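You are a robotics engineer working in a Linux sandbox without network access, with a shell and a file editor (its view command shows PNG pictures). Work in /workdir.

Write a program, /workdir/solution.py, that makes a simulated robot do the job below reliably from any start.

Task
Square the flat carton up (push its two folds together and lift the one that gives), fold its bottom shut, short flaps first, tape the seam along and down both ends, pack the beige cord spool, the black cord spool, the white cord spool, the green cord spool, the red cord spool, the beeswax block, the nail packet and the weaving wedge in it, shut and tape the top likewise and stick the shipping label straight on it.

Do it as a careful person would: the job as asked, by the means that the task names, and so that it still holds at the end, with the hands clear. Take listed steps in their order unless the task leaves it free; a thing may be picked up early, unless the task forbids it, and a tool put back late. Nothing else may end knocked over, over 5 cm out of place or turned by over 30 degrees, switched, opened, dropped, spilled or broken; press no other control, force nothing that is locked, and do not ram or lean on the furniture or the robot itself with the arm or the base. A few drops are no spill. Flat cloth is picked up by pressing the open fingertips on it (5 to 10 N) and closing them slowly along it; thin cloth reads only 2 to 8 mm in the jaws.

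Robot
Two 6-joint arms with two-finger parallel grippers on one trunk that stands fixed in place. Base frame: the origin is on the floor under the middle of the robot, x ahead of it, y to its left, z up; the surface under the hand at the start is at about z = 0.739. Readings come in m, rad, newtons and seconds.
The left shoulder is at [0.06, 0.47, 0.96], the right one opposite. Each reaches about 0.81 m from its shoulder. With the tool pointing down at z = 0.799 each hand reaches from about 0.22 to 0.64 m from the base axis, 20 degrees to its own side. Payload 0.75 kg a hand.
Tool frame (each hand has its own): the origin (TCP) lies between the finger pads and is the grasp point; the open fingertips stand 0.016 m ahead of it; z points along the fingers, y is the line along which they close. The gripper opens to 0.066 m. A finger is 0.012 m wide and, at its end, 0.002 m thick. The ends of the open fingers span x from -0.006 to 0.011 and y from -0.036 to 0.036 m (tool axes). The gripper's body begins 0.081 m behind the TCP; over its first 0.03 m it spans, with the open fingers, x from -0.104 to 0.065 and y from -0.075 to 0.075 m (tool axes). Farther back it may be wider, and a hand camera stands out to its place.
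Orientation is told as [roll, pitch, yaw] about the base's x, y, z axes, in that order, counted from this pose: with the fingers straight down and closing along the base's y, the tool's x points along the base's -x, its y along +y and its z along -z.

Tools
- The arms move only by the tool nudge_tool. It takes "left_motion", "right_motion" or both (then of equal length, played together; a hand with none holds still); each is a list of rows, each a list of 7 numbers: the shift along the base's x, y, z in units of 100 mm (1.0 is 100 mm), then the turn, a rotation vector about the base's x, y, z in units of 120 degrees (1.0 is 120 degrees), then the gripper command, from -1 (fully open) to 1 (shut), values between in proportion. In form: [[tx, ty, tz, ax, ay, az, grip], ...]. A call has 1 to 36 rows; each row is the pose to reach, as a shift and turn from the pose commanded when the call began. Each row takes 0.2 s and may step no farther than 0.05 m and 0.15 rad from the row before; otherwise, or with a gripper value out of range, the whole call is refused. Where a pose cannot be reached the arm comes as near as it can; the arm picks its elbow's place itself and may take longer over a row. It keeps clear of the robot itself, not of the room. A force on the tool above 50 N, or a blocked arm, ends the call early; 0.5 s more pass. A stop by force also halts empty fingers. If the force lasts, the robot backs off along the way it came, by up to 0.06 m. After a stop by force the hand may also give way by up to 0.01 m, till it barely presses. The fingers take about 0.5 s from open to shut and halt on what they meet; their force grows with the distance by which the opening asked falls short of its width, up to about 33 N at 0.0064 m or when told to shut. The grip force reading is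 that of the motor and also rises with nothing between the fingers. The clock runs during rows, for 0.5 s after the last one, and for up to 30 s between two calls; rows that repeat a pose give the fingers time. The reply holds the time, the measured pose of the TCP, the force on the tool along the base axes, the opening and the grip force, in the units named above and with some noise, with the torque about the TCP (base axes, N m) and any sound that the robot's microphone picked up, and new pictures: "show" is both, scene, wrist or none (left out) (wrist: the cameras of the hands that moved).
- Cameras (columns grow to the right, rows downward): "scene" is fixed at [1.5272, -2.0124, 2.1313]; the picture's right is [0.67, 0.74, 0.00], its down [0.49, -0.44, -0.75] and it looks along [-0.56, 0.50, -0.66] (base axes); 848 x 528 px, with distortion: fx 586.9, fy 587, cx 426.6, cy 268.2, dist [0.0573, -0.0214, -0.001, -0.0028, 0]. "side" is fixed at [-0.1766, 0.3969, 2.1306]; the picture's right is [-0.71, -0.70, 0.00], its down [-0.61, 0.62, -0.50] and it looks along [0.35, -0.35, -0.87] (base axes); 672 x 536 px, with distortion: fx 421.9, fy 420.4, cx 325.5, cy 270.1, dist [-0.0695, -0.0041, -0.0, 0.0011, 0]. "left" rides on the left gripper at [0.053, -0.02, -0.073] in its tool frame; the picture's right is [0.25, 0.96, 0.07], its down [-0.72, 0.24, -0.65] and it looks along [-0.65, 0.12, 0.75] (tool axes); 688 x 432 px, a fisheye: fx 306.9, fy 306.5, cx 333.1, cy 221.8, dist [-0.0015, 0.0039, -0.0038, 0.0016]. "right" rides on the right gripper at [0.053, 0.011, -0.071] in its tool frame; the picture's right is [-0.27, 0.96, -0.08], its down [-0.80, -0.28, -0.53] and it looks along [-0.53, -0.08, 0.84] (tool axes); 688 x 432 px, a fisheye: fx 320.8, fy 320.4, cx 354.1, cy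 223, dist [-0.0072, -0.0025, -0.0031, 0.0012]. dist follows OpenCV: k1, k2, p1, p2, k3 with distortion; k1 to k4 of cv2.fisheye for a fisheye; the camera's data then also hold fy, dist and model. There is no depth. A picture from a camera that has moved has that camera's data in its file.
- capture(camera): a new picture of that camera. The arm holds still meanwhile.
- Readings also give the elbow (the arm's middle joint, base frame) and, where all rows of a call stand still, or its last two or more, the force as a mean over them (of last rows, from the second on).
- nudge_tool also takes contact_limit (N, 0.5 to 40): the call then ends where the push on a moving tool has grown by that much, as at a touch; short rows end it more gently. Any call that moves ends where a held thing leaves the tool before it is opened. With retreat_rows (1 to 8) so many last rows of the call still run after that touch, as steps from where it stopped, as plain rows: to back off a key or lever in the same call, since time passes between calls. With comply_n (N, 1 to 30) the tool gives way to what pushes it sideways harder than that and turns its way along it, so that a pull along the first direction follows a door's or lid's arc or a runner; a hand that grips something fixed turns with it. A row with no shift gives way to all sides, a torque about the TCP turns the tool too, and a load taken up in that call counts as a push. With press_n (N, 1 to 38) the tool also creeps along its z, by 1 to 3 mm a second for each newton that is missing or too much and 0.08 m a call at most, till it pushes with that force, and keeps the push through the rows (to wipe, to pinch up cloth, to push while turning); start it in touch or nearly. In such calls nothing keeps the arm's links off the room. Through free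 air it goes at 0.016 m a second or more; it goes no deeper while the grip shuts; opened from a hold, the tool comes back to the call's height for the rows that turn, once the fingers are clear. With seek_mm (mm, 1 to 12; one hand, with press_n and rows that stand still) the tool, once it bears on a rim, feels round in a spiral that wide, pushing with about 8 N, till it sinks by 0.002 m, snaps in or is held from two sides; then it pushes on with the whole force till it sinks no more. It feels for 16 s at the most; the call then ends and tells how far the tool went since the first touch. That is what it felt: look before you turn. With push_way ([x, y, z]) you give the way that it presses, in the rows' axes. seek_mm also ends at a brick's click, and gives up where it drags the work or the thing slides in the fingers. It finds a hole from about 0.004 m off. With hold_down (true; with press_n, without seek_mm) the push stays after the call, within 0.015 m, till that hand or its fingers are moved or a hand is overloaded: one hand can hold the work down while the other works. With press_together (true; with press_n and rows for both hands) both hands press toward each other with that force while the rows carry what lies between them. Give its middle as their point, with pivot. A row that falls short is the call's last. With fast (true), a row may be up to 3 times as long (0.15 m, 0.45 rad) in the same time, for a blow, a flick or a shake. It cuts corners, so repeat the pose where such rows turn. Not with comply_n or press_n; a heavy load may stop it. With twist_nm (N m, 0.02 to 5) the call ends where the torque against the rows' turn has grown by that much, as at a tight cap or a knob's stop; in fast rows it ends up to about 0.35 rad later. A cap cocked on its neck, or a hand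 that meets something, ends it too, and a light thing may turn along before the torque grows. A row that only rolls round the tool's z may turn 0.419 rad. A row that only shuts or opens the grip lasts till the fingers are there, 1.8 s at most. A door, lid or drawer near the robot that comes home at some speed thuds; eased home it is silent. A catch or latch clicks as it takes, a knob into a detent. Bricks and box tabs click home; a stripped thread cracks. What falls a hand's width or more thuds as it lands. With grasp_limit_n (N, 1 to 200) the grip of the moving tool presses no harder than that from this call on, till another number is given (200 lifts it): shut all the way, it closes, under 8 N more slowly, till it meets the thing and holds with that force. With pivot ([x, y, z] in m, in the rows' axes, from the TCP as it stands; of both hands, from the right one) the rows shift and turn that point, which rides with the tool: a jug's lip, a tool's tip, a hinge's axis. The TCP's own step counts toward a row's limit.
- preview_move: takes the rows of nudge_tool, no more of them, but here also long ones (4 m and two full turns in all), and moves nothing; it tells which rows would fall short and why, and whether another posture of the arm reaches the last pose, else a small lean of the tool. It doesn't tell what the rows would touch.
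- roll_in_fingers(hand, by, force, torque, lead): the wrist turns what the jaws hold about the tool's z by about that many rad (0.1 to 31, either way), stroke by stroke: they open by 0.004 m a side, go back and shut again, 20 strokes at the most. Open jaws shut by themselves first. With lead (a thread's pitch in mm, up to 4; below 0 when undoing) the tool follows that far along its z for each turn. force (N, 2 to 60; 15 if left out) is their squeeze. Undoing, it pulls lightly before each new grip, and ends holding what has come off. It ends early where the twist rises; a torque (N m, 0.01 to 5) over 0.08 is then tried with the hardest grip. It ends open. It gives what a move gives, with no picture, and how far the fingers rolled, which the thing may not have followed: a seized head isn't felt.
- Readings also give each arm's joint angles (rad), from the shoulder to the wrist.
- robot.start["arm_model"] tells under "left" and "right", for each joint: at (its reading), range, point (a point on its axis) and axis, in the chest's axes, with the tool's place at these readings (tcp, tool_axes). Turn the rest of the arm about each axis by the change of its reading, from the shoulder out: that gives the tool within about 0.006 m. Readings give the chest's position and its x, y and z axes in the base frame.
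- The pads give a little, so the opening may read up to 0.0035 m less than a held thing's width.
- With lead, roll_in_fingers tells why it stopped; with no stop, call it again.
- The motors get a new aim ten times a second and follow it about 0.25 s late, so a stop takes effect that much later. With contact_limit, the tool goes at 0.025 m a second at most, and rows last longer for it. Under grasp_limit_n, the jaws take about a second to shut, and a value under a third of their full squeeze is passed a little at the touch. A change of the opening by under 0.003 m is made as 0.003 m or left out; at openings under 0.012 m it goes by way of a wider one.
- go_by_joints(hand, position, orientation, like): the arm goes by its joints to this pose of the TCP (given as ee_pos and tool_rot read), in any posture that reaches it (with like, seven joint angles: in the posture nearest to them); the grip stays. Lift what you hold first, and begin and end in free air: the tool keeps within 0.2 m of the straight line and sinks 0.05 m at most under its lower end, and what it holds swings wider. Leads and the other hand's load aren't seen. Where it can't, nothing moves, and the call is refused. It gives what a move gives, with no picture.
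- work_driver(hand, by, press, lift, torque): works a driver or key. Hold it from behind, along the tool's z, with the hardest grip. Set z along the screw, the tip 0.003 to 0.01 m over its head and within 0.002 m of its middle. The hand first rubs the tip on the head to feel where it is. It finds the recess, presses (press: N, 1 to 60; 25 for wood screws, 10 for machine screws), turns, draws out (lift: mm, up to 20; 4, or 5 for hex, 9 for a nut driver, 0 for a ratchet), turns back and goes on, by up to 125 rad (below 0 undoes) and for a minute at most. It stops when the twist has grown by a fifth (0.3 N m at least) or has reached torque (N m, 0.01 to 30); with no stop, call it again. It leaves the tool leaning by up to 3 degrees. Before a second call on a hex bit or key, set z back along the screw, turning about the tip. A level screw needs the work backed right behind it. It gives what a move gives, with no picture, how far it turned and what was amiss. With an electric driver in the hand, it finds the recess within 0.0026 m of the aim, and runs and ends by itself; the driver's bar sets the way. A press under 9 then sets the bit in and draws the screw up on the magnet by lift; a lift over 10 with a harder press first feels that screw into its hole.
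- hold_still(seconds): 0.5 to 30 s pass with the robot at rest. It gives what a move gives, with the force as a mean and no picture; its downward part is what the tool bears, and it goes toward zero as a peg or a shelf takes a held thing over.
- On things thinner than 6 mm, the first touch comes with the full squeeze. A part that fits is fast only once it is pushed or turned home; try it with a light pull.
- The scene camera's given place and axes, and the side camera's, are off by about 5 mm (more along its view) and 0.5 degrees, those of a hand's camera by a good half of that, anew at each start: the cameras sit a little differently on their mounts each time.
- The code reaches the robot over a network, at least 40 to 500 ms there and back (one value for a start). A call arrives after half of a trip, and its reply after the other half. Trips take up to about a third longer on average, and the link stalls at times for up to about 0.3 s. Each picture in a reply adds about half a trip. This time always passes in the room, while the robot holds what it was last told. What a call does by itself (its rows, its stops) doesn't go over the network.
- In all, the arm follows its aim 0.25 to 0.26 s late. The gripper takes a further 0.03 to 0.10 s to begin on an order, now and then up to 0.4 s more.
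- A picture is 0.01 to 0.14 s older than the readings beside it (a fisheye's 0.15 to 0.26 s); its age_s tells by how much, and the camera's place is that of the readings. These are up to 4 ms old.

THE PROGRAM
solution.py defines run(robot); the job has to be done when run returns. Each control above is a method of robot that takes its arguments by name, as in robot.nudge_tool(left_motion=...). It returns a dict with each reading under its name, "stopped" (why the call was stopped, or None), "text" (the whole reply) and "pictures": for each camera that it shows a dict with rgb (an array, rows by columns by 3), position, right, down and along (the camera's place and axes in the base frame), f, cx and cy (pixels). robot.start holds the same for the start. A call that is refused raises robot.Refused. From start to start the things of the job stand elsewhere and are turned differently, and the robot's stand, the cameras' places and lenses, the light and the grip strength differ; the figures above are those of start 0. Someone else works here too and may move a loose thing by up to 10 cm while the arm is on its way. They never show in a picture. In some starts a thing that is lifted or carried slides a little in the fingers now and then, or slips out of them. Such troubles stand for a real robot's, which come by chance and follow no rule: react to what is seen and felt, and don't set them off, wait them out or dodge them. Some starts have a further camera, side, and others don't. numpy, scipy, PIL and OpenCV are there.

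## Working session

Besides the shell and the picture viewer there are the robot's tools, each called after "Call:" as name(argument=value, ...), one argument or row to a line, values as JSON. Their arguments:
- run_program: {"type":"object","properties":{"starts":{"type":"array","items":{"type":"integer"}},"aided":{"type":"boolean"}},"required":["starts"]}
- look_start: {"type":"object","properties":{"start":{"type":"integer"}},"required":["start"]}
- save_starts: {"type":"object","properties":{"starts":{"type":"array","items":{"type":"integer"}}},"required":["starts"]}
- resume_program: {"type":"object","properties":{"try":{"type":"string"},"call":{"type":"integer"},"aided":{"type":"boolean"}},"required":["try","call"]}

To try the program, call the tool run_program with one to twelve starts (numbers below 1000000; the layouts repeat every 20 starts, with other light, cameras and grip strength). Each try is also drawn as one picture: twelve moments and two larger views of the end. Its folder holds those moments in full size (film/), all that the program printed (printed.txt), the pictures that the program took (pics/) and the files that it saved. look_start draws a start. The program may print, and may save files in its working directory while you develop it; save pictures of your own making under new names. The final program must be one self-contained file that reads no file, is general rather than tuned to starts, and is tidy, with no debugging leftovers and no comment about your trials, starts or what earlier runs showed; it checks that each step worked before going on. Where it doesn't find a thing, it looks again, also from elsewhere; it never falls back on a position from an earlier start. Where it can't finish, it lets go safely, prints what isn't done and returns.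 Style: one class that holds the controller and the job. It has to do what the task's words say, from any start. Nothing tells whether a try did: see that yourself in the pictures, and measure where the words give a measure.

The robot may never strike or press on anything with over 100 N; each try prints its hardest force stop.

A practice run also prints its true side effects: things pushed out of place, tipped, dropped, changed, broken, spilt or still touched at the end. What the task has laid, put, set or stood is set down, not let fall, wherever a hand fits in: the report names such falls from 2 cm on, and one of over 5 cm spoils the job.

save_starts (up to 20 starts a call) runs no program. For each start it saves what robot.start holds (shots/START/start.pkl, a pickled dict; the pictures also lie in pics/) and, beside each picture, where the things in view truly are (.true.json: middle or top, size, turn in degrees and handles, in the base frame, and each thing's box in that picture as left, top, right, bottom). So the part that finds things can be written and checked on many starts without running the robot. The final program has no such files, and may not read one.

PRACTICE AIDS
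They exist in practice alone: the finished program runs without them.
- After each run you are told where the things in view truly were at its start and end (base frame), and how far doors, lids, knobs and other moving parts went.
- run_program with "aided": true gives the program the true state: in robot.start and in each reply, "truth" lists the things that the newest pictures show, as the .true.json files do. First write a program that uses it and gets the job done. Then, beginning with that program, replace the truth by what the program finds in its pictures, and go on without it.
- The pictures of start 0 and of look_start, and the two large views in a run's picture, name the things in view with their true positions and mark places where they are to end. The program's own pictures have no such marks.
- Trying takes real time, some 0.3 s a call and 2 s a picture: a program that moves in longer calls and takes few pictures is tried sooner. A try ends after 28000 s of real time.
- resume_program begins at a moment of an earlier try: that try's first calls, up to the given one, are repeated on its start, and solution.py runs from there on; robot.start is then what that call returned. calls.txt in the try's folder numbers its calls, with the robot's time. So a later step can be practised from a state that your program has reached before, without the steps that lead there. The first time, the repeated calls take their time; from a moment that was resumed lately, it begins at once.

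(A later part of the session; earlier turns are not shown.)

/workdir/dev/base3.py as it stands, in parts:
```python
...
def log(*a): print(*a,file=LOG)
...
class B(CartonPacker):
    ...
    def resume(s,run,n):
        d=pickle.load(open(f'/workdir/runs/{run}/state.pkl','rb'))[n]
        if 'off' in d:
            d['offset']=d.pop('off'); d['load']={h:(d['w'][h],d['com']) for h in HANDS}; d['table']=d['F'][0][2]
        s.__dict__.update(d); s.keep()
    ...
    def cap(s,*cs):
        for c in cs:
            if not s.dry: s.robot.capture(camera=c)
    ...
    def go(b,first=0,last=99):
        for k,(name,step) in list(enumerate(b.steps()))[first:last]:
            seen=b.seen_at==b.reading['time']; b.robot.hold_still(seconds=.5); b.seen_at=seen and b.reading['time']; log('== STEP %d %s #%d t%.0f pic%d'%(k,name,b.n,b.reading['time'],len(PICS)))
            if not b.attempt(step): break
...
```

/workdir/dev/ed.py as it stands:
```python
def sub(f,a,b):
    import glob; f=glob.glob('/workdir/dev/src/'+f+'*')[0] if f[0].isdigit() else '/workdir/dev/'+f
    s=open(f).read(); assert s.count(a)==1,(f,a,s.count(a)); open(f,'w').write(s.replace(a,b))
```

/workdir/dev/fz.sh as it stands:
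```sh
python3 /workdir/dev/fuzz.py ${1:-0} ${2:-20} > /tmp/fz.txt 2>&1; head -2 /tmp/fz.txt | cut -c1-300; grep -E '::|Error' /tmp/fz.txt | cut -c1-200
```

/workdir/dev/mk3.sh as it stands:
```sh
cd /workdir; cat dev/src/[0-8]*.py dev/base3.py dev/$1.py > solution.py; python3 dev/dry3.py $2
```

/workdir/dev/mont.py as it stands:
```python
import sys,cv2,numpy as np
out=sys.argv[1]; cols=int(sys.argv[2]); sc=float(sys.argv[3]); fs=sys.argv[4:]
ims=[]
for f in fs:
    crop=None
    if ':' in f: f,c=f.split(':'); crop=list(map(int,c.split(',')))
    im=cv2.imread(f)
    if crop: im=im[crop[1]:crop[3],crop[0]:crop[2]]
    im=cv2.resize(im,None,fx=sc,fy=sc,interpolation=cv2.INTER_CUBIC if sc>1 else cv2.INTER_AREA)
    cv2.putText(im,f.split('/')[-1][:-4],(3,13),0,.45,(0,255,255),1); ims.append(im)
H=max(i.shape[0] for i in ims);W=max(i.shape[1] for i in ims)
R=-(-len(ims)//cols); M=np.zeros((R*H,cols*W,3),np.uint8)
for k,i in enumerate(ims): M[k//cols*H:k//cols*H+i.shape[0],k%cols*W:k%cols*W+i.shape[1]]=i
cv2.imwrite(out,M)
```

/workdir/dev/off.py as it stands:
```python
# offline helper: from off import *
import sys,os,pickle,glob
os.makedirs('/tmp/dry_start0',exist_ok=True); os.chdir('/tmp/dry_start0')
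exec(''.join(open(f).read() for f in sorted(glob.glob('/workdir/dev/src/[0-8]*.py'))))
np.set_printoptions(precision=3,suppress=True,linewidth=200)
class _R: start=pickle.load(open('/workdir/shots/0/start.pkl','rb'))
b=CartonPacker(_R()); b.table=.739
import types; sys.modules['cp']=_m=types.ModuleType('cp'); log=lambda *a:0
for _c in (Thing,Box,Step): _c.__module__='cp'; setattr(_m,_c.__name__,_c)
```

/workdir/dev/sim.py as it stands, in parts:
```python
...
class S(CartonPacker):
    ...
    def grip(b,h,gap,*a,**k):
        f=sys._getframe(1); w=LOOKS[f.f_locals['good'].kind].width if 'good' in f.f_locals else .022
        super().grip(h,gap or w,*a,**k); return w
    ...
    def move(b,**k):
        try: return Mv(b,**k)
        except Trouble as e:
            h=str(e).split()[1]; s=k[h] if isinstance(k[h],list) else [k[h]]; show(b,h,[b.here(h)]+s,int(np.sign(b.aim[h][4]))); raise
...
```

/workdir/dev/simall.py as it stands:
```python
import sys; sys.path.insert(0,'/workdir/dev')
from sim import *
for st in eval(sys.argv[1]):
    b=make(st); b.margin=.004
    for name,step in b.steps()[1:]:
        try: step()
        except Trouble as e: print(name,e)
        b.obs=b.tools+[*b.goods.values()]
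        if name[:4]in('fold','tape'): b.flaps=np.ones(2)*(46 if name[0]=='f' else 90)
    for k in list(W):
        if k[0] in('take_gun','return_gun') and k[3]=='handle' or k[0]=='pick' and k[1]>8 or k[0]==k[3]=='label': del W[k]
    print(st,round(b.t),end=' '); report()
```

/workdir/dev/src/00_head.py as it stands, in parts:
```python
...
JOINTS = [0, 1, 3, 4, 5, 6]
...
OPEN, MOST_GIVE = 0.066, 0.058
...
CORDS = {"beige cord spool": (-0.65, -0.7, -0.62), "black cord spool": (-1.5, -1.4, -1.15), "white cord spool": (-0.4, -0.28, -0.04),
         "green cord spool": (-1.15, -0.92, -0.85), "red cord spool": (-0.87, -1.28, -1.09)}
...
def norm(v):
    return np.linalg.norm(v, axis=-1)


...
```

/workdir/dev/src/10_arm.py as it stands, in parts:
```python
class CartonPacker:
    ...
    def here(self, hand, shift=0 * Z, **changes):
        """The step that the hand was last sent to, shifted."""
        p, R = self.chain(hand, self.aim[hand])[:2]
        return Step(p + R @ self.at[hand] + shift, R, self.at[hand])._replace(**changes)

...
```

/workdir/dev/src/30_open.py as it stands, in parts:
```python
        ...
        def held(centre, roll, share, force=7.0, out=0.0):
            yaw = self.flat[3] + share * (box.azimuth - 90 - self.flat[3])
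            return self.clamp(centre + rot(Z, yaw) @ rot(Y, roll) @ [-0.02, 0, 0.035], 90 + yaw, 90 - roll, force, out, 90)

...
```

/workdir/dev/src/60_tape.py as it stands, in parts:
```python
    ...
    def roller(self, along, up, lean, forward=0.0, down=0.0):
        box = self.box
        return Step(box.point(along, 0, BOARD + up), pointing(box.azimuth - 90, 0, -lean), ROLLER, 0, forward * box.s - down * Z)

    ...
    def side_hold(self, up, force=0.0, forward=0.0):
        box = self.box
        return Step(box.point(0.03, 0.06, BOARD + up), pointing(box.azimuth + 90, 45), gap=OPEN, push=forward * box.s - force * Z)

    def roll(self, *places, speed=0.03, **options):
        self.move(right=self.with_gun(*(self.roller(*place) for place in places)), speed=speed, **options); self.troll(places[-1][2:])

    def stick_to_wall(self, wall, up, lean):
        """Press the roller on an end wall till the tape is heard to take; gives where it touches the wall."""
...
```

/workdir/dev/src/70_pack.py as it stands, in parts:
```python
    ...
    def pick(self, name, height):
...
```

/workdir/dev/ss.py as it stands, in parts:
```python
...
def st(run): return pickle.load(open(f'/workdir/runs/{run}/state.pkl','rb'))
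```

```bash
cd /workdir; cat dev/rl.sh; sh dev/rl.sh 084_start43 200 245; sh dev/rl.sh 084_start43 320 345; grep -E '^#(9[0-9]|10[0-3]) ' runs/084_start31/log.txt | cut -c1-120; grep 'TEXT #102' runs/084_start31/log.txt; python3 dev/tc.py '084*'
```

```text
# rl.sh run a b : compact roller log between call numbers
awk -v a=$2 -v b=$3 '/^#[0-9]+ /{n=substr($1,2)+0} n>=a&&n<=b&&/aim|^gun \[|WHOLE|^tape/' /workdir/runs/$1/log.txt | sed -E 's/np.float64//g; s/\.0//g; s/[(),]//g; s/\[ +/[/g; s/aim |true |pivtw |tilt -?[0-9]+ //g; s/miss //' | tr -s ' '
#210 [-166 0 40] [1 0 -2] [-170 12 36] [-3 -1] 0 
#211 -40 [-156 0 -33] [0 -1 0] [-161 2 -37] [-3 -1] 0 
#213 -40 3 [-136 0 -32] [5 1 -7] [-138 4 -46] [-3 -2] 0 
#214 -40 5 [-131 0 -32] [1 0 -9] [-137 4 -48] [-3 -2] 0 
#215 -40 6.5 [-131 0 -32] [3 1 -9] [-137 5 -50] [-3 -3] 1 
#217 -40 3 [-131 0 -1] [3 1 -6] [-138 6 -18] [-3 -3] 1 
#218 -40 5 [-128 0 -1] [0 1 -9] [-137 3 -18] [-3 -3] 2 
#219 14 [-98 0 28] [5 1 -4] [-99 8 25] [-4 -2] 2 
#220 14 0 7 [-98 0 12] [4 0 -3] [-100 6 10] [-4 -2] 3 
#221 14 2 10 [-50 0 9] [1 -1 1] [-57 3 10] [-3 -2] 4 
#223 16 2 10 [30 0 9] [-2 3 1] [22 7 9] [-3 -2] 6 
#224 20 1 10 [113 0 9] [-7 0 -2] [99 8 10] [-3 -2] 8 
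#225 62 [146 0 -9] [2 0 -1] [148 8 -5] [-4 -2] 9 
#227 62 -3 [136 0 -9] [-1 0 -9] [135 8 -14] [-4 -1] 9 
#228 62 -5 [135 0 -9] [-3 2 -9] [135 10 -18] [-4 0] 9 
#229 62 -6.5 [135 0 -9] [-7 3 -9] [135 10 -25] [-3 3] 9 
#230 62 -8 [135 0 -9] [-12 4 -9] [136 12 -30] [-3 5] 9 
#231 62 -10 [135 0 -9] [-21 5 -8] [137 14 -41] [-3 10] 10 
WHOLE True
#233 62 -3 [135 0 -36] [-14 3 -3] [143 11 -62] [-3 10] 10 
#234 62 -5 [127 0 -36] [-13 2 -9] [136 10 -67] [-3 9] 10 
#235 62 -6.5 [127 0 -36] [-13 3 -9] [136 12 -68] [-4 9] 10 
#236 62 -8 [127 0 -36] [-14 1 -11] [136 11 -69] [-4 10] 10 
#237 62 -10 [127 0 -36] [-18 2 -11] [135 9 -72] [-3 11] 10 
#238 62 -12 [127 0 -36] [-23 3 -11] [135 12 -77] [-3 13] 10 
gun [7. -0. 0.] [2. -4. 1.] 0.65
#321 -40 3 [-133 0 -1] [3 1 -8] [-137 10 -17] [0 -2] 1 
#322 -40 5 [-130 0 -1] [-1 0 -10] [-138 10 -21] [-1 -3] 2 
#323 14 [-98 0 28] [2 0 -5] [-102 10 24] [-1 -2] 2 
#324 14 0 7 [-98 0 12] [2 0 -4] [-102 9 10] [-1 -2] 3 
#325 14 2 10 [-50 0 8] [0 -1 1] [-56 7 10] [0 -2] 5 
#327 16 2 10 [30 0 8] [1 -1 0] [26 5 10] [0 -2] 7 
#328 20 1 10 [113 0 8] [-5 1 -1] [100 6 10] [0 -3] 9 
#329 62 [146 0 -9] [5 0 1] [151 7 -4] [-1 -2] 9 
#331 62 -3 [136 0 -9] [-1 1 -8] [136 7 -14] [-1 -1] 9 
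#332 62 -5 [135 0 -9] [-2 1 -9] [136 9 -16] [-1 -1] 9 
#333 62 -6.5 [135 0 -9] [-8 1 -9] [136 9 -25] [-1 3] 9 
#334 62 -8 [135 0 -9] [-12 2 -9] [137 11 -30] [-1 5] 9 
#335 62 -10 [135 0 -9] [-21 3 -11] [135 12 -38] [-1 8] 9 
#336 62 -12 [135 0 -9] [-26 4 -10] [136 12 -44] [0 11] 10 snap
WHOLE False
#338 62 -3 [135 0 -36] [-13 2 -1] [149 11 -62] [-1 11] 10 snap
#339 62 -5 [127 0 -36] [-17 2 -8] [136 12 -69] [-1 11] 10 snap
#340 62 -6.5 [127 0 -36] [-17 2 -7] [138 11 -70] [-1 12] 10 snap
#341 62 -8 [127 0 -36] [-18 2 -8] [135 10 -70] [0 11] 10 snap
#342 62 -10 [127 0 -36] [-18 1 -9] [135 11 -70] [-1 11] 10 snap
#343 62 -12 [127 0 -36] [-24 2 -9] [134 12 -76] [0 13] 10 snap
gun [5. 0. 11.] [1. 0. 1.] 0.69
#95 L738 l [-3  0  3] r [-3 -1 -2] 0 [0.401, 0.097, 0.825] -89.0 bW=178 lW=2
#96 L740 l [ 1  0 -1] r [ 1  1 -1] 0 [0.401, 0.097, 0.825] -89.0 bW=178 lW=2
#98 L743 l [3 0 0] r [1 2 0] 0 [0.401, 0.097, 0.825] -89.0 bW=178 lW=2
#99 L743 l [9 7 0] r [ 8 -5  0] 0 [0.401, 0.095, 0.825] -89.0 bW=178 lW=2
#100 L745 l [4 0 0] r [2 1 0] 0 [0.401, 0.094, 0.826] -89.0 bW=178 lW=2
#101 L745 l [4 0 0] r [3 2 0] 0 [0.402, 0.094, 0.826] -89.0 bW=178 lW=2
   TEXT #102: stopped in row 6 (left hand): the force on the tool passed its limit at 50 N (the readings are from after the stop); the commanded pose is now the measured one
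[[51, 39, 26], [56, 37, 21]] 31 100 93 92 94 93 91 92 92 92 92 89 89 96 96 - - True
[[54, 42, 29], [58, 40, 25]] 31 96 92 92 91 90 91 89 90 88 87 89 88 76 75 - - True
[[102, 86, 46], [108, 74, 20]] 33 144 140 139 139 142 143 144 146 148 148 154 154 207 197 79 89 True
[[92, 78, 41], [98, 66, 15]] 33 132 128 134 134 139 140 144 146 146 155 153 156 144 136 98 102 True
```

View /tmp/m.png

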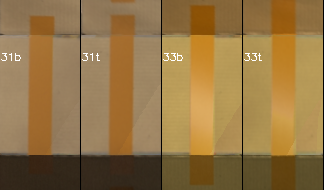

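```bash
cd /workdir; cat > dev/lw.py <<'E'
# last-wall presses: force:(miss_s,true z,twist)* = rip
import re,glob,sys
for f in sorted(sum((glob.glob(f'/workdir/runs/{a}/log.txt') for a in sys.argv[2:]),[])):
    out=''; last=0; top=''
    for l in open(f):
        m=re.match(r'#(\d+) \((.*)\) aim \[(.*?)\] miss \[(.*?)\] true \[(.*?)\] piv,tw \[(.*?)\] tilt \S+ (\d+) ?(.*)',l)
        if m:
            t=[float(x) for x in m[2].split(',') if x.strip()]; a,mi,tr,pv=[[int(x) for x in m[k].split()] for k in(3,4,5,6)]; n=int(m[7])
            if a[0]==113: top='top %d'%tr[0]
            if len(t)==2 and a[0]*int(sys.argv[1])>115: out+=' %s%g:%d,%d,%d%s'%('| '*(abs(t[1])==3),abs(t[1]),mi[0],tr[2],pv[1],'*'*(n>last)+'S'*('snap' in m[8]))
            last=n
        if l.startswith(('SOUNDS','TROUBLE')) and out: print(f.split('/')[-2].replace('_start',':'),top,out[:150]); out=''
E
python3 dev/lw.py 1 '079*' '080*' '084*'
```

```text
079:29 top 101  | 3:0,-14,-2 5:-1,-15,-1 6.5:-1,-15,-1* | 3:-2,-39,-1 5:0,-41,-1 6.5:0,-41,-1* 5:1,-47,0 5:0,-46,-1 5:1,-45,0S
079:30 top 105  | 3:-5,-18,-1 5:-1,-22,-1 6.5:-2,-23,0* | 3:-2,-47,0 5:0,-49,0 6.5:-1,-51,0* 5:-1,-54,1 5:-2,-52,0 5:-2,-53,1S
079:30 top 97  | 3:2,-19,-1 5:-1,-21,-1 6.5:-2,-22,0 8:-6,-29,2* | 3:-6,-50,2 5:-1,-57,2 6.5:-3,-64,3*S 5:-5,-63,3 5:-5,-61,4 5:-5,-60,4S
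079:30 top 105  | 3:-3,-21,-2 5:-2,-27,0 6.5:-7,-29,2* | 3:-7,-52,2 5:0,-58,1 6.5:-5,-64,3*S 5:-6,-63,3 5:-7,-61,3 5:-6,-60,3S
079:30 top 110  | 3:-11,-16,-2S 5:-4,-20,-1S 6.5:-5,-21,-1S 8:-10,-29,3*S | 3:-10,-52,3S 5:-3,-60,3S 6.5:-3,-59,3*S 5:-3,-60,3 5:-4,-58,3 5:-3,-56,3S
079:30 top 106  | 3:-8,-16,-2 5:-2,-18,-1 6.5:-3,-22,0* | 3:-3,-46,0 5:0,-50,0* 5:-1,-54,1 5:-2,-54,1 5:-1,-53,1STraceback (most recent call last):
  File "/workdir/dev/lw.py", line 8, in <module>
    t=[float(x) for x in m[2].split(',') if x.strip()]; a,mi,tr,pv=[[int(x) for x in m[k].split()] for k in(3,4,5,6)]; n=int(m[7])
       ~~~~~^^^
ValueError: could not convert string to float: ' np.float64(3.0)'
```

```bash
cd /workdir; sed -i "s/t=\[float(x) for x in m\[2\].split(',') if x.strip()\]/t=[float(x) for x in re.findall(r'-?[\\\\d.]+',m[2].replace('np.float64',''))]/" dev/lw.py; python3 dev/lw.py 1 '080*' '084*' | cut -c1-150; echo; python3 dev/lw.py -1 '080*' '084*' | cut -c1-130
```

```text
080:32 top 101  | 3:-3,-10,0S 5:-1,-12,0S 6.5:-1,-13,0*S | 3:-2,-32,0S 5:1,-35,1S 6.5:0,-35,0*S 5:0,-41,1 5:0,-39,1 5:1,-39,1S
080:32 top 103  | 3:-2,-7,-1 5:-1,-7,0 6.5:-1,-7,0* | 3:-1,-29,0 5:0,-31,0* 5:0,-38,1 5:1,-37,0 5:1,-36,1S
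080:33 top 98  | 3:0,-16,-1 5:-6,-23,1* | 3:-5,-44,1 5:-1,-50,2 6.5:-1,-49,1* 5:-2,-50,2 5:-1,-50,1S
080:33 top 98  | 3:-4,-23,2 5:-1,-26,3 6.5:-2,-26,3 8:-3,-27,3 10:-3,-29,4 12:-5,-31,4
080:33 top 99  | 3:-6,-24,2 5:1,-26,2 6.5:1,-25,2 8:-1,-26,2 10:-1,-27,2 12:0,-27,2
080:34 top 95  | 3:-2,-13,0 5:-1,-13,0 6.5:-2,-14,1* | 3:-1,-36,1 5:0,-37,1 6.5:-1,-36,0* 5:-1,-42,1 5:0,-42,1S
084:31 top 100  | 3:1,-5,-1* 6.5:0,-6,0 | 3:-1,-28,0 5:0,-30,0 6.5:-3,-34,2* 5:-2,-38,1 5:-3,-38,2 5:-2,-37,2S
084:31 top 98  | 3:0,-9,-1 5:-1,-11,0 6.5:-6,-15,2* | 3:-6,-34,2 5:0,-41,2* 5:0,-44,2 5:-1,-42,2 5:0,-42,3S
084:33 top 98  | 3:4,-12,-1 5:0,-12,-1* | 3:0,-33,-1 5:0,-33,-1 6.5:0,-33,-1* 5:0,-39,-1 5:1,-41,-1 5:1,-39,-1 5:3,-39,-1S
084:33 top 100  | 3:6,-18,-1* 6.5:0,-18,-1 | 3:1,-38,-1 5:0,-39,-1 6.5:-1,-40,-1* 5:-1,-48,-1 5:0,-47,-1 5:0,-47,-1S
084:43 top 99  | 3:-1,-14,-1 5:-3,-18,0 6.5:-7,-25,3 8:-12,-30,5 10:-21,-41,10* | 3:-14,-62,10 5:-13,-67,9 6.5:-13,-68,9 8:-14,-69,10 10:-18,-72,11 12
084:43 top 100  | 3:-1,-14,-1 5:-2,-16,-1 6.5:-8,-25,3 8:-12,-30,5 10:-21,-38,8 12:-26,-44,11*S | 3:-13,-62,11S 5:-17,-69,11S 6.5:-17,-70,12S 8:-18,-7
084:43 top 101  | 3:-2,-15,-1 5:-3,-18,0 6.5:-8,-24,3 8:-13,-30,6 10:-22,-38,9 12:-26,-43,11* | 3:-13,-63,11 5:-18,-71,12 6.5:-18,-70,11 8:-18,-70,11 
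084:43 top 99  | 3:-2,-12,-1 5:-2,-15,0 6.5:-8,-22,3 8:-13,-28,5 10:-22,-38,9* | 3:-13,-59,9 5:-13,-63,9 6.5:-14,-64,9 8:-14,-65,9 10:-18,-70,12 12:-2

080:32 top 101  | 3:6,-42,-1 5:1,-44,-2 6.5:1,-44,-2* | 3:1,-11,-2* 5:0,-13,-2
080:32 top 103  | 3:6,-43,-1 5:0,-46,-2 6.5:1,-45,-2* | 3:1,-14,-2* 5:1,-16,-2
080:32 top 103  | 3:7,-41,-1 5:0,-44,-1 6.5:1,-46,-2* | 3:1,-16,-2 5:1,-15,-1 6.5:1,-16,-2*
080:32 top 103  | 3:7,-44,-1 5:1,-44,-2* | 3:1,-16,-2 5:0,-16,-2 6.5:0,-18,-2*
080:32 top 103  | 3:6,-44,-1 5:0,-46,-1 6.5:1,-46,-2* | 3:2,-17,-2 5:-1,-19,-2 6.5:1,-20,-2*
080:32 top 103  | 3:7,-44,-1 5:2,-43,-1 6.5:1,-44,-2* | 3:1,-16,-2 5:1,-16,-2 6.5:0,-18,-2*
080:33 top 98  | 3:5,-45,-2 5:0,-44,-1 6.5:2,-50,-2* | 3:2,-16,-3 5:0,-15,-2 6.5:1,-17,-2*
080:33 top 98  | 3:4,-44,-1 5:0,-47,-1 6.5:2,-48,-2* | 3:2,-20,-2 5:0,-20,-2 6.5:1,-19,-2*
080:33 top 98  | 3:5,-44,-1 5:0,-46,-2* | 3:0,-18,-2 5:1,-19,-2*
080:33 top 98  | 3:3,-47,-1 5:1,-47,-1 6.5:1,-49,-1* | 3:2,-18,-1 5:0,-18,-1 6.5:0,-20,-1*
080:33 top 99  | 3:4,-45,-1* 5:1,-46,-1 | 3:1,-17,-1 5:0,-18,-1 6.5:0,-19,-1*
080:34 top 95  | 3:8,-43,-3 5:1,-46,-3 6.5:1,-46,-3* | 3:1,-15,-3 5:1,-15,-3 6.5:1,-15,-3*
080:34 top 95  | 3:5,-42,-2 5:0,-44,-2 6.5:1,-45,-3* | 3:2,-17,-3 5:0,-16,-3 6.5:6,-26,-6*
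080:34 top 95  | 3:4,-41,-2* 5:1,-45,-3* | 3:2,-15,-3 5:-1,-14,-3*
080:34 top 95  | 3:3,-40,-2 5:0,-46,-3* | 3:0,-15,-3 5:1,-16,-3 6.5:1,-15,-3*
080:34 top 95  | 3:4,-39,-2 5:1,-43,-2* | 3:0,-13,-2 5:0,-15,-3 6.5:1,-15,-2*
084:31 top 100  | 3:7,-38,-2 5:1,-39,-2 6.5:1,-40,-2* | 3:2,-9,-2 5:0,-10,-2 6.5:1,-10,-2*
084:31 top 98  | 3:7,-38,-2 5:0,-42,-2* | 3:1,-11,-2 5:0,-12,-2 6.5:1,-14,-3*
084:33 top 98  | 3:6,-46,-1 5:0,-44,0 6.5:0,-48,-1* | 3:0,-13,0 5:1,-14,-1 6.5:1,-14,0*
084:33 top 100  | 3:2,-43,0 5:1,-45,-1 6.5:0,-45,-1* | 3:1,-14,0 5:-1,-15,0 6.5:0,-15,0*
084:43 top 99  | 3:5,-46,-2 5:1,-48,-2 6.5:3,-50,-3* | 3:3,-18,-3 5:0,-18,-3*
084:43 top 100  | 3:3,-48,-2 5:2,-49,-2 6.5:3,-50,-2* | 3:3,-17,-2 5:-1,-21,-3*
084:43 top 101  | 3:2,-47,-2 5:1,-49,-2 6.5:3,-50,-2* | 3:2,-20,-3 5:0,-19,-2 6.5:1,-21,-3*
084:43 top 99  | 3:3,-49,-2 5:1,-52,-2 6.5:3,-53,-3* | 3:3,-20,-3* 6.5:2,-22,-3
```

```bash
cd /workdir; cat dev/ss.py; cat > /tmp/w.py <<'E'
import sys; sys.path.insert(0,'/workdir/dev')
from ss import *
import re
for run,rng in (('084_start43',range(211,219)),('084_start43',range(226,239)),('084_start43',range(330,337)),('084_start31',0),('084_start33',0)):
    S=st(run)
    if not rng: n=int(re.search(r'#(\d+) \(62.0, -3',open(f'/workdir/runs/{run}/log.txt').read())[1]); rng=range(n-1,n+8)
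    out=[]
    for n in rng:
        s=S[n]; q=np.array(s['reading']['right_joint angles'])[JOINTS]; b=s['box']
        out.append('%.1f:%.2f,%.1f,g%.1f'%(norm(s['push']['right']),30*(s['sent']['right']-q)[5],np.array(s['reading']['right_wrist_force'])@b.s,s['reading']['right_finger_gap']*1000))
    print(run[-2:],s['reading']['right_finger_force'],*out)
E
python3 /tmp/w.py; python3 dev/mont.py /tmp/m.png 2 1.6 start0/pics/000_side.png:150,120,500,400 start0/pics/000_scene.png:250,110,600,390
```

```text
import pickle,sys,numpy as np,types
from collections import namedtuple
m=types.ModuleType('cp'); sys.modules['cp']=m
m.Thing=namedtuple('Thing','kind foot azimuth match'); m.Box=namedtuple('Box','rim azimuth'); m.Step=namedtuple('Step','point R at gap push')
np.set_printoptions(precision=3,suppress=True,linewidth=200)
def st(run): return pickle.load(open(f'/workdir/runs/{run}/state.pkl','rb'))Traceback (most recent call last):
  File "/tmp/w.py", line 9, in <module>
    s=S[n]; q=np.array(s['reading']['right_joint angles'])[JOINTS]; b=s['box']
                                                           ^^^^^^
NameError: name 'JOINTS' is not defined
```

View /tmp/m.png

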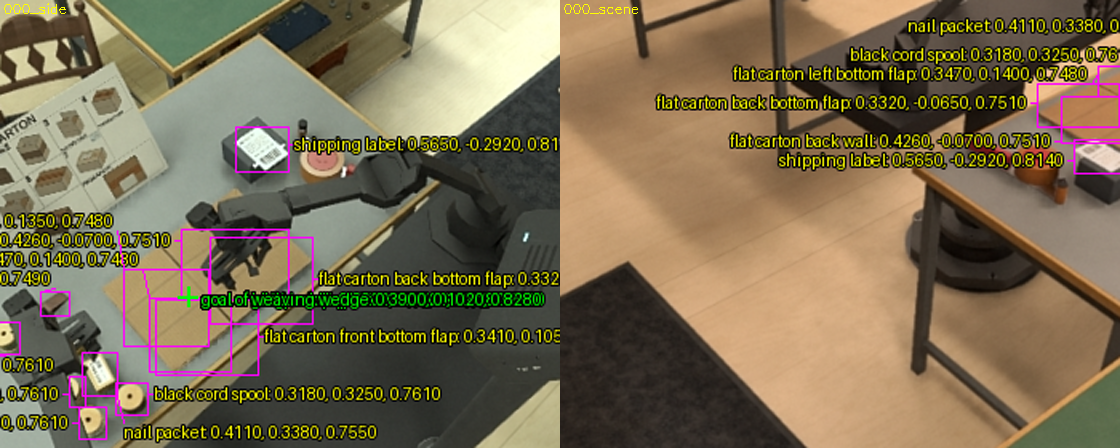

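```bash
cd /workdir; sed -i 's/^import re/import re; JOINTS=[0,1,3,4,5,6]; norm=np.linalg.norm/; s/@b.s,/@[np.cos(np.radians(b.azimuth)),np.sin(np.radians(b.azimuth)),0],/' /tmp/w.py; python3 /tmp/w.py
```

```text
43 27.0 0.0:0.31,1.6,g22.0 0.0:0.31,2.8,g22.0 3.0:0.55,-7.2,g22.0 5.0:1.04,-9.3,g22.0 6.5:1.36,-10.6,g22.0 0.0:0.10,-3.8,g22.0 3.0:0.80,-4.4,g22.0 5.0:1.15,-9.7,g22.0
43 27.0 0.0:-0.46,0.6,g22.0 3.0:-1.09,8.8,g22.0 5.0:-1.53,9.0,g22.0 6.5:-1.80,9.4,g22.6 8.0:-1.98,8.9,g23.2 10.0:-2.22,8.3,g24.4 0.0:-0.58,3.9,g24.4 3.0:-0.97,-1.2,g24.4 5.0:-0.93,8.5,g24.4 6.5:-1.44,8.8,g24.4 8.0:-1.92,6.6,g24.4 10.0:-2.16,10.2,g24.9 12.0:-2.38,9.2,g25.8
43 26.7 0.0:-0.40,1.1,g21.7 3.0:-1.06,7.2,g21.7 5.0:-1.50,9.4,g21.7 6.5:-1.68,4.6,g22.3 8.0:-1.86,5.2,g22.9 10.0:-2.16,6.5,g24.1 12.0:-2.40,7.0,g24.9
31 21.8 0.0:-0.64,0.9,g21.7 3.0:-0.79,8.7,g21.7 6.5:-1.59,5.7,g21.7 0.0:-0.56,3.7,g21.7 3.0:-1.09,2.1,g21.7 5.0:-1.59,2.7,g21.7 6.5:-2.08,4.4,g22.0 5.0:-1.60,8.6,g22.0 5.0:-1.55,8.4,g22.0
33 32.6 0.0:-0.37,0.6,g21.6 3.0:-1.39,9.1,g21.6 5.0:-1.90,-1.1,g21.6 0.0:-0.89,-2.7,g21.6 3.0:-1.18,1.4,g21.6 5.0:-1.51,3.5,g21.6 6.5:-1.69,3.5,g21.6 5.0:-1.53,8.4,g21.6 5.0:-2.01,10.1,g21.6
```

```bash
cd /workdir; grep -A7 -E '\-26\] piv,tw \[ ?-?[0-9]+ +-6\]' runs/080_start34/log.txt | grep -o 'true.*tilt' | head -8 | tr '\n' ' '; cat > /tmp/e.py <<'E'
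import sys; sys.path.insert(0,'/workdir/dev')
from ed import sub
sub('60','''        for force in (5, 6.5, 8, 10, 12)[early:]:
            self.roll((wall, up, lean, -force * end), left=self.side_hold(0, 16, force / 2) if end > 0 else None, hold=2)
''','''        for force in (5, 6.5, 7.5, 8.5, 10, 11)[early:]:
            gap = self.reading["right_finger_gap"]
            self.roll((wall, up, lean, -force * end), left=self.side_hold(0, 16, force / 2) if end > 0 else None, hold=2)
            self.gun[5] += end * abs(self.reading["right_finger_gap"] - gap) / FINGER_WIDTH  # a handle that twists pries the jaws apart
''')
sub('60','(0.146, top + 0.006, 62), (0.146, -0.009, 62)','(0.146, top + 0.006, 64), (0.146, -0.009, 71)')
sub('60','self.stick_to_wall(wall, -0.009, 62)','self.stick_to_wall(wall, -0.009, 71)')
sub('60','self.roller(0.14, -0.04, 62)','self.roller(0.146, -0.009, 71)')
sub('00','OPEN, MOST_GIVE = 0.066, 0.058','OPEN, FINGER_WIDTH, MOST_GIVE = 0.066, 0.012, 0.058')
E
python3 /tmp/e.py; sh dev/fz.sh 0 30; python3 dev/simall.py '[3]' | cut -c1-900; cat dev/f20.py; grep -n 'STEP\|^#2[01][0-9] ' runs/084_start43/log.txt | cut -c1-60 | head
```

```text
true [-140   23  -26] piv,tw [-8 -6] tilt true [-184   21   40] piv,tw [-7 -6] tilt 
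3 1403 crack_open 7 l spool 2 st 3 | crack_open 9 l spool 2 st 3 | crack_open 14 l spool 2 st 3 | open_up 19 l spool 3 st 3 | fold_long_flaps 30 l HAND 2 st  | take_label 21 r label -11 st 3 | take_label 22 r label -11 st 3 | take_label 23 r label -1 st 3 | 

def exp(b):
    if b.dry: return
    b.resume('080_start31',104)
    corner = np.array([*TUBE_PLACE, b.table])
    def at_fold(tilt, gap, out=0.0, up=0.0):
        return Step(corner + [0.4 * min(up, 0), -out, 0.1727 + up], pointing(90, 90 - tilt, 90), TIP + gap / 2 * Y, gap)
    def j(t): log(t,(b.miss('right')*1000).round(),np.round(b.reading['right_wrist_force']),np.round(b.reading['left_wrist_force']),b.T['flat carton']['tilt'],b.T['inside']['top'],b.T['left wall']['now'])
    j(0)
    b.move(right=[at_fold(15, gap) for gap in np.linspace(0, OPEN, 5)],speed=.04); j(15)
    for a in [(t,OPEN) for t in(30,45,60)]+[(75, OPEN, 0, 0.004),(85, OPEN, .006, 0.004), (96, OPEN, 0.012, 0.004), (90, OPEN, 0.01, -0.015),(81, 0, 0.01, -0.05)]:
        b.move(right=at_fold(*a),speed=.04); j(a[0])
    b.move(right=at_fold(81,0,.04,-.05)); j('off')
    b.robot.hold_still(seconds=5); j('w')
1:== STEP 0 find the things #1 t1 pic0
3:== STEP 1 square the carton up #90 t221 pic26
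28:== STEP 2 fold the bottom #131 t367 pic32
43:== STEP 3 tape the bottom #168 t502 pic38
53:#210 () aim [-166    0   40] miss [ 1  0 -2] true [-170  
54:#211 (-40.0,) aim [-156    0  -33] miss [ 0 -1  0] true [
55:#213 (-40.0, 3.0) aim [-136    0  -32] miss [ 5  1 -7] tr
56:#214 (-40.0, 5.0) aim [-131    0  -32] miss [ 1  0 -9] tr
57:#215 (-40.0, 6.5) aim [-131    0  -32] miss [ 3  1 -9] tr
58:#217 (-40.0, 3.0) aim [-131    0   -1] miss [ 3  1 -6] tr
```

```bash
cd /workdir; cat > dev/f20.py <<'E'

def exp(b):
    if b.dry: return
    b.resume('084_start43',168)
    b.go(3)
E
sh dev/mk3.sh f20 3
```

```text
dry END 0
```

Call:
resume_program(
  try="084_start43",
  call=168,
  aided=true,
)

```text
start 43: the program ran to its end; ended at 2133 s after 584 calls; force stops 0; side effects: mo nails broken; picture: runs/085_start43/film.png
truly, at the start (base frame, m): flat carton middle [0.458, 0.104, 0.744], turned -97.0 degrees; beige cord spool middle [0.557, 0.399, 0.763], turned -100.0 degrees; flat carton inside top [0.414, 0.11, 0.831], turned -97.0 degrees; black cord spool middle [0.459, 0.385, 0.763], turned -62.0 degrees; white cord spool middle [0.329, 0.388, 0.763], turned 26.0 degrees; green cord spool middle [0.421, 0.277, 0.763], turned 36.0 degrees; red cord spool middle [0.537, 0.479, 0.763], turned 126.0 degrees; beeswax block middle [0.622, 0.322, 0.754], turned 97.0 degrees; nail packet middle [0.423, 0.511, 0.758], turned 27.0 degrees; weaving wedge middle [0.517, 0.281, 0.753], turned 91.0 degrees; shipping label middle [0.635, -0.277, 0.818], turned -101.0 degrees; flat carton back bottom flap middle [0.343, -0.052, 0.754], turned to 0.0 degrees (shut 90.0, open 0.0); flat carton back wall middle [0.436, -0.064, 0.754], turned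 to 178.0 degrees (shut 90.0, open 0.0); flat carton front bottom flap middle [0.365, 0.116, 0.744], turned to 0.0 degrees (shut 90.0, open 0.0); flat carton left bottom flap middle [0.373, 0.15, 0.751], turned to 0.0 degrees (shut 90.0, open 0.0); flat carton left wall middle [0.462, 0.139, 0.751], turned to 2.0 degrees (shut 90.0, open 0.0)
truly, at the end (base frame, m): flat carton middle [0.477, 0.017, 0.795], turned -71.0 degrees; beige cord spool middle [0.387, -0.114, 0.77], turned 156.0 degrees; flat carton inside top [0.395, -0.012, 0.75], turned -71.0 degrees; black cord spool middle [0.47, -0.083, 0.77], turned -83.0 degrees; white cord spool middle [0.328, 0.056, 0.77], turned -30.0 degrees; green cord spool middle [0.411, 0.084, 0.77], turned -26.0 degrees; beeswax block middle [0.418, -0.048, 0.761], turned 109.0 degrees; weaving wedge middle [0.361, -0.027, 0.79], turned 113.0 degrees; shipping label middle [0.36, -0.031, 0.847], turned 20.0 degrees; flat carton back top flap middle [0.356, -0.032, 0.845], turned to 90.1 degrees (shut 90.0, open 0.0); flat carton left top flap middle [0.372, 0.06, 0.842], turned to 89.9 degrees (shut 90.0, open 0.0); flat carton right top flap middle [0.421, -0.09, 0.842], turned to 89.9 degrees (shut 90.0, open 0.0); flat carton left wall middle [0.356, 0.1, 0.795], turned to 87.9 degrees (shut 90.0, open 0.0); flat carton back wall middle [0.315, -0.046, 0.795], turned to 92.1 degrees (shut 90.0, open 0.0); flat carton front top flap middle [0.437, 0.002, 0.845], turned to 90.1 degrees (shut 90.0, open 0.0); flat carton right wall middle [0.437, -0.13, 0.795], turned to 87.9 degrees (shut 90.0, open 0.0)
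truly, parts that move: flat carton back bottom flap turns from 90 (shut) to 0 (open) degrees: 0 at the start, 0 to 90.3 on the way, 90 at the end; flat carton back wall turns from 90 (shut) to 0 (open) degrees: 178 at the start, 45 to 178 on the way, 92.1 at the end; flat carton front bottom flap turns from 90 (shut) to 0 (open) degrees: 0 at the start, 0 to 90.3 on the way, 90 at the end; flat carton left bottom flap turns from 90 (shut) to 0 (open) degrees: 0 at the start, 0 to 99 on the way, 89.7 at the end; flat carton left wall turns from 90 (shut) to 0 (open) degrees: 2 at the start, 2 to 135 on the way, 87.9 at the end; flat carton back top flap turns from 90 (shut) to 0 (open) degrees: 0 at the start, 0 to 90.3 on the way, 90.1 at the end; flat carton front top flap turns from 90 (shut) to 0 (open) degrees: 0 at the start, -1.5 to 90.3 on the way, 90.1 at the end; flat carton left top flap turns from 90 (shut) to 0 (open) degrees: 0 at the start, 0 to 95.3 on the way, 89.9 at the end
```

```bash
cd /workdir; grep -E 'TROUBLE|FAIL|END|^tape|^on ' runs/085*/log.txt | cut -c1-200; python3 dev/lw.py 1 '085*'; python3 dev/lw.py -1 '085*'
```

```text
tape [92.0, 85.0, 86.0, 84.0, 85.0, 86.0, 87.0, 89.0, 87.0, 90.0, 90.0, 93.0, 101.0, 96.0, 72.0, 75.0]
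TROUBLE #580 [('tape', 1142), ('tape_seam', 1114), ('take_gun', 1032)] Trouble('stopped in row 5 (right hand): the held thing left the tool; the commanded pose is now the measured one')
tape [88.0, 82.0, 85.0, 87.0, 87.0, 89.0, 90.0, 89.0, 92.0, 92.0, 94.0, 96.0, 82.0, 81.0, 57.0, 57.0]
on [ 0.002 -0.003 -0.002  0.033] 0.9056603773584906
END 752
085:43 top 96  | 3:-1,-14,-1 5:-3,-17,0 6.5:-5,-20,1* | 3:-2,-44,1 5:-1,-46,2 6.5:-5,-51,4 7.5:-5,-52,7* 5:-2,-48,8 5:-2,-46,9 5:-2,-45,8S
085:43 top 97  | 3:-2,-22,-1 5:-1,-21,-1 6.5:-5,-28,1* | 3:-1,-47,2 5:0,-47,2 6.5:-9,-59,6 7.5:-6,-59,10*S 5:2,-50,12 5:3,-49,12 5:3,-49,12S
085:43 top 96  | 3:5,-50,-2* 6.5:3,-53,-3 | 3:2,-18,-3 5:0,-19,-2*
085:43 top 97  | 3:3,-49,-1 5:2,-50,-2 6.5:5,-55,-4* | 3:-1,-21,-3 5:0,-21,-3*
```

```bash
cd /workdir; awk '/STEP 10/,/STEP 13/' runs/085*/log.txt | cut -c1-250; grep -h -A1 '^nail' runs/0[678]*/log.txt | grep width | sort | tr -d 'width\n'; ls runs/085_start43 | head -30 | tr '\n' ' '; cat dev/tr.py
```

```text
== STEP 10 pack the beeswax block #427 t1199 pic44
beeswax block [0.616 0.322 0.742] 0.72 [0.006 0.002 0.   ] 0.76
width 0.0374
#438 L1223 l [-2  0  0] r [-3 -1  2] 90 [0.368, 0.052, 0.75] -62.0 bW=92 rW=88
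#440 L1230 l [-3 -1 -5] r [-3 -1  2] 90 [0.368, 0.052, 0.75] -62.0 bW=92 rW=88
   [0.368, 0.052] -62.0 bei(-92,-42,27;0) bla(-91,45,27;0) whi(86,-40,27;0) gre(85,47,27;0) red(17,47,25;5) bee(-40,7,18;0)
== STEP 11 pack the nail packet #444 t1239 pic46
nail packet [0.424 0.508 0.742] 0.9 [0.    0.002 0.   ] 0.71
   TEXT #450: heard: crack
width 0.0397
#455 L1223 l [0 0 0] r [-3 -1  2] 90 [0.368, 0.052, 0.75] -62.0 bW=92
#457 L1230 l [-1  1 -4] r [-3 -1  2] 90 [0.368, 0.052, 0.75] -62.0 bW=92
   [0.368, 0.052] -62.0 bei(-92,-42,27;0) bla(-91,45,27;0) whi(86,-40,27;0) gre(85,47,27;0) red(17,50,25;5) bee(-40,7,18;0) nai(0,-40,21;3)
== STEP 12 pack the weaving wedge #461 t1278 pic48
weaving wedge [0.51  0.28  0.742] 0.81 [0.004 0.    0.   ] 0.82
width 0.0258
#472 L1223 l [-1  0 -2] r [-3 -1  2] 90 [0.368, 0.052, 0.75] -62.0 bW=92
#474 L1230 l [-2  1 -5] r [-3 -1  2] 90 [0.368, 0.052, 0.75] -62.0 bW=92
   [0.368, 0.052] -62.0 bei(-92,-42,27;0) bla(-91,45,27;0) whi(86,-40,27;0) gre(85,47,27;0) red(17,50,25;5) bee(-40,7,18;0) nai(0,-39,21;3) wea(-1,-38,47;3)
== STEP 13 fold the top #478 t1316 pic50
 0.0419 0.0432 0.0432 0.0446 0.0452 0.0459 0.0468 0.047 0.0471 0.0484 0.0495 0.0496 0.0509c00_left.jpg c01_left.jpg c02_right.jpg c03_right.jpg c04_left.jpg c05_left.jpg c06_right.jpg c07_right.jpg c08_right.jpg c09_right.jpg c100_left.jpg c101_right.jpg c10_right.jpg c11_right.jpg c12_right.jpg c13_left.jpg c14_right.jpg c15_left.jpg c16_left.jpg c17_left.jpg c18_right.jpg c19_right.jpg c20_left.jpg c21_left.jpg c22_right.jpg c23_right.jpg c24_left.jpg c25_right.jpg c26_left.jpg c27_left.jpg # tr.py run a b : per call truth of box and hands
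import sys; sys.path.insert(0,'/workdir/dev')
from off import *
S=pickle.load(open(f'/workdir/runs/{sys.argv[1]}/state.pkl','rb')); I=lambda v:str((np.array(v)*1000).round().astype(int).tolist()).replace(' ','')
for n in range(int(sys.argv[2]),int(sys.argv[3])+1):
    b.__dict__.update(S[n]); T=b.T; i=T.get('inside',{})
    print(n,'t%.0f'%b.reading['time'],*['%s%s%s F%s g%.0f'%(h[0],I(b.here(h).point-b.table*Z),I(b.miss(h)),I(np.array(b.reading[h+'_wrist_force'])/1000),b.reading[h+'_finger_gap']*1000) for h in HANDS if len(sys.argv)<5 or h[0] in sys.argv[4]],i and I(i['top']),i.get('yaw'),T.get('flat carton',{}).get('tilt'),*sorted('%s=%.0f'%(n[0]+n.split()[1][0].upper(),t['now']) for n,t in T.items() if 'now' in t and abs(t['now'])>.5 and abs(t['now']-90)>.6))
```

```bash
cd /workdir; python3 dev/tr.py 085_start43 448 451 l; cat > /tmp/w.py <<'E'
import sys,glob; sys.path.insert(0,'/workdir/dev')
from ss import *
for f in sorted(glob.glob('/workdir/runs/08*/state.pkl')):
    run=f.split('/')[-2]; S=st(run); out=[]
    for name in('black cord spool','beeswax block','nail packet'):
        N=[n for n in S if S[n].get('held') and S[n]['held'][0]==name]
        if not N: continue
        n=min(N)-1; r=S[n]['reading']; T=[S[k]['T'].get(name) for k in(n-1,n,n+1)]
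        if all(T): out.append('%s f%.1f g%.0f sz%.0f'%(name[:3],r['left_finger_force'],r['left_finger_gap']*1000,T[0]['size'][1]*1000))
    if out: print(run,*out,[t['yaw'] for t in T],((np.array(T[1]['centre'])-T[0]['centre'])*1000).round(),'dt%.1f'%(r['time']-S[n-1]['reading']['time']),'crack' in r['text'])
print(S[450]['T']['nail packet'])
E
python3 /tmp/w.py; grep -l crack runs/*/log.txt | xargs grep -c 'heard.*crack' | grep -v ':0'
```

```text
448 t1246 l[424,508,62][2,0,-1] F[1,0,2] g66 [368,52,750] -62.0 90 fT=-2 lT=1 lW=88
449 t1249 l[424,509,17][1,0,1] F[1,0,3] g66 [368,52,750] -62.0 90 fT=-2 lT=1 lW=88
450 t1252 l[424,509,17][0,1,-1] F[0,0,3] g40 [368,52,750] -62.0 90 fT=-2 lT=1 lW=88
451 t1255 l[424,508,117][0,-1,0] F[1,0,-4] g36 [368,52,750] -62.0 90 fT=-2 lT=1 lW=88
080_start32 bla f19.4 g46 sz48 bee f10.3 g34 sz34 nai f10.3 g48 sz48 [-54.0, -54.0, -54.0] [0. 0. 0.] dt3.4 False
080_start33 bla f20.0 g47 sz49 bee f10.4 g37 sz38 nai f9.8 g47 sz44 [-77.0, -77.0, -77.0] [-2. -1.  0.] dt3.3 False
080_start34 bla f18.6 g46 sz48 bee f9.8 g36 sz37 nai f9.5 g43 sz43 [-53.0, -53.0, -53.0] [-3. -2.  0.] dt3.4 False
084_start31 bla f18.3 g50 sz52 bee f10.8 g35 sz35 nai f10.2 g50 sz43 [-69.0, -69.0, -69.0] [2. 0. 0.] dt2.6 False
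084_start33 bla f19.5 g47 sz49 bee f9.9 g37 sz38 nai f9.3 g47 sz44 [-77.0, -78.0, -79.0] [-2.  0.  0.] dt4.2 False
085_start43 bla f15.9 g52 sz54 bee f10.0 g37 sz36 nai f9.7 g40 sz47 [27.0, 26.0, 26.0] [ 0. -1.  0.] dt3.2 True
{'name': 'nail packet', 'centre': [0.423, 0.51, 0.758], 'size': [0.078, 0.047, 0.032], 'yaw': 26.0, 'tilt': 0, 'foot_top_z': [0.742, 0.774]}
runs/085_start43/log.txt:1
```

```bash
cd /workdir; cat > /tmp/w.py <<'E'
import re,glob,sys
for f in sorted(glob.glob('/workdir/runs/08[045]*/log.txt')+glob.glob('/workdir/runs/079*/log.txt')):
    out=['','']; last=0; k=[0,0]
    for l in open(f):
        m=re.match(r'#(\d+) \((.*)\) aim \[(.*?)\] miss \[(.*?)\] true \[(.*?)\] piv,tw \[(.*?)\] tilt \S+ (\d+) ?(.*)',l)
        if m:
            t=[float(x) for x in re.findall(r'-?[\d.]+',m[2].replace('np.float64',''))]; a,mi,tr,pv=[[int(x) for x in m[k].split()] for k in(3,4,5,6)]; n=int(m[7])
            if len(t)==2 and a[2]<-25:
                if abs(t[1])==3: first=(mi[2],tr[2]-a[2]-mi[2])
                if n>last and k[a[0]>0]<2: k[a[0]>0]+=1; out[a[0]>0]+=' [%d,%d > %d,%d]'%(*first,mi[2],tr[2]-a[2]-mi[2])
            last=n
    print(f.split('/')[-2][-2:],'first',out[0],' last',out[1])
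E
python3 /tmp/w.py
```

```text
29 first  [-8,-4 > -10,-5]  last  [-3,6 > -5,6]
30 first  [-7,-1 > -7,-1] [-6,-5 > -10,-5]  last  [-1,-4 > -6,-3] [2,-10 > -10,-12]
31 first   last 
32 first  [-8,-2 > -9,-3] [-7,-4 > -8,-5]  last  [-2,6 > -6,7] [-3,10 > -3,8]
33 first  [-7,-6 > -10,-8] [-8,-4 > -11,-5]  last  [-1,-7 > -8,-5]
34 first  [-8,-3 > -9,-5] [-10,0 > -10,-3]  last  [-3,3 > -4,4]
31 first  [-7,1 > -8,0] [-8,2 > -10,0]  last  [-1,9 > -4,6] [-3,5 > -8,3]
33 first  [-8,-6 > -10,-6] [-8,-3 > -9,-4]  last  [-1,4 > -2,5] [-1,-1 > -4,0]
43 first  [-7,-7 > -9,-9] [-9,-7 > -8,-10]  last 
43 first  [-9,-9 > -9,-9] [-10,-7 > -11,-12]  last  [-9,1 > -11,-5] [-10,-1 > -13,-10]
```

```bash
cd /workdir; cat > /tmp/e.py <<'E'
import sys; sys.path.insert(0,'/workdir/dev')
from ed import sub
sub('60','(0.146, top + 0.006, 64), (0.146, -0.009, 71)','(0.146, top + 0.006, 64), (0.146, -0.007, 69)')
sub('60','self.stick_to_wall(wall, -0.009, 71)','self.stick_to_wall(wall, -0.007, 69)')
sub('60','self.roller(0.146, -0.009, 71)','self.roller(0.146, -0.007, 69)')
sub('60','self.stick_to_wall(wall, -0.036, 62)','self.stick_to_wall(wall, -0.029, 62)')
sub('60','(wall, -0.036, lean, -5)','(wall, -0.029, lean, -5)')
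sub('60','(wall + 0.004, -0.036, 45), (0.16, -0.03, 45)','(wall + 0.004, -0.029, 45), (0.16, -0.025, 45)')
sub('60','(-0.156, -0.033, -40)','(-0.156, -0.03, -40)')
sub('60','(-wall, -0.032, -40)','(-wall, -0.029, -40)')
sub('70','grasp_limit_n=20 if name in CORDS else 12','grasp_limit_n=SQUEEZE.get(good.kind, 12)')
sub('00','# A way point:','SQUEEZE = {"spool": 20, "packet": 6}\n\n# A way point:')
E
python3 /tmp/e.py; python3 - <<'E'
p='/workdir/dev/src/00_head.py'; s=open(p).read(); s=s.replace('-7)}\n\nSQUEEZE','-7)}\nSQUEEZE'); open(p,'w').write(s)
E
cat > dev/f20.py <<'E'

def exp(b):
    if b.dry: return
    b.resume('084_start43',90)
    n='nail packet'
    for f in (3,4.5,6,7.5,9,10.5,12):
        SQUEEZE['packet']=f; b.sounds=''
        try: b.pick(n,.017)
        except Trouble as e: log('T',e)
        log('F',f,b.reading['left_finger_force'],b.reading['left_finger_gap'],b.sounds); b.cap('left'); t=b.T[n]; log('   ',t['centre'],t['tilt'],b.here('left').point)
        if b.held: b.move(left=b.held[1][1],speed=.08); b.held=None
        b.grip('left',OPEN); b.move(left=b.here('left',.1*Z),speed=.1)
        if 'crack' in b.sounds: break
E
sh dev/mk3.sh f20 3
```

```text
dry END 0
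```

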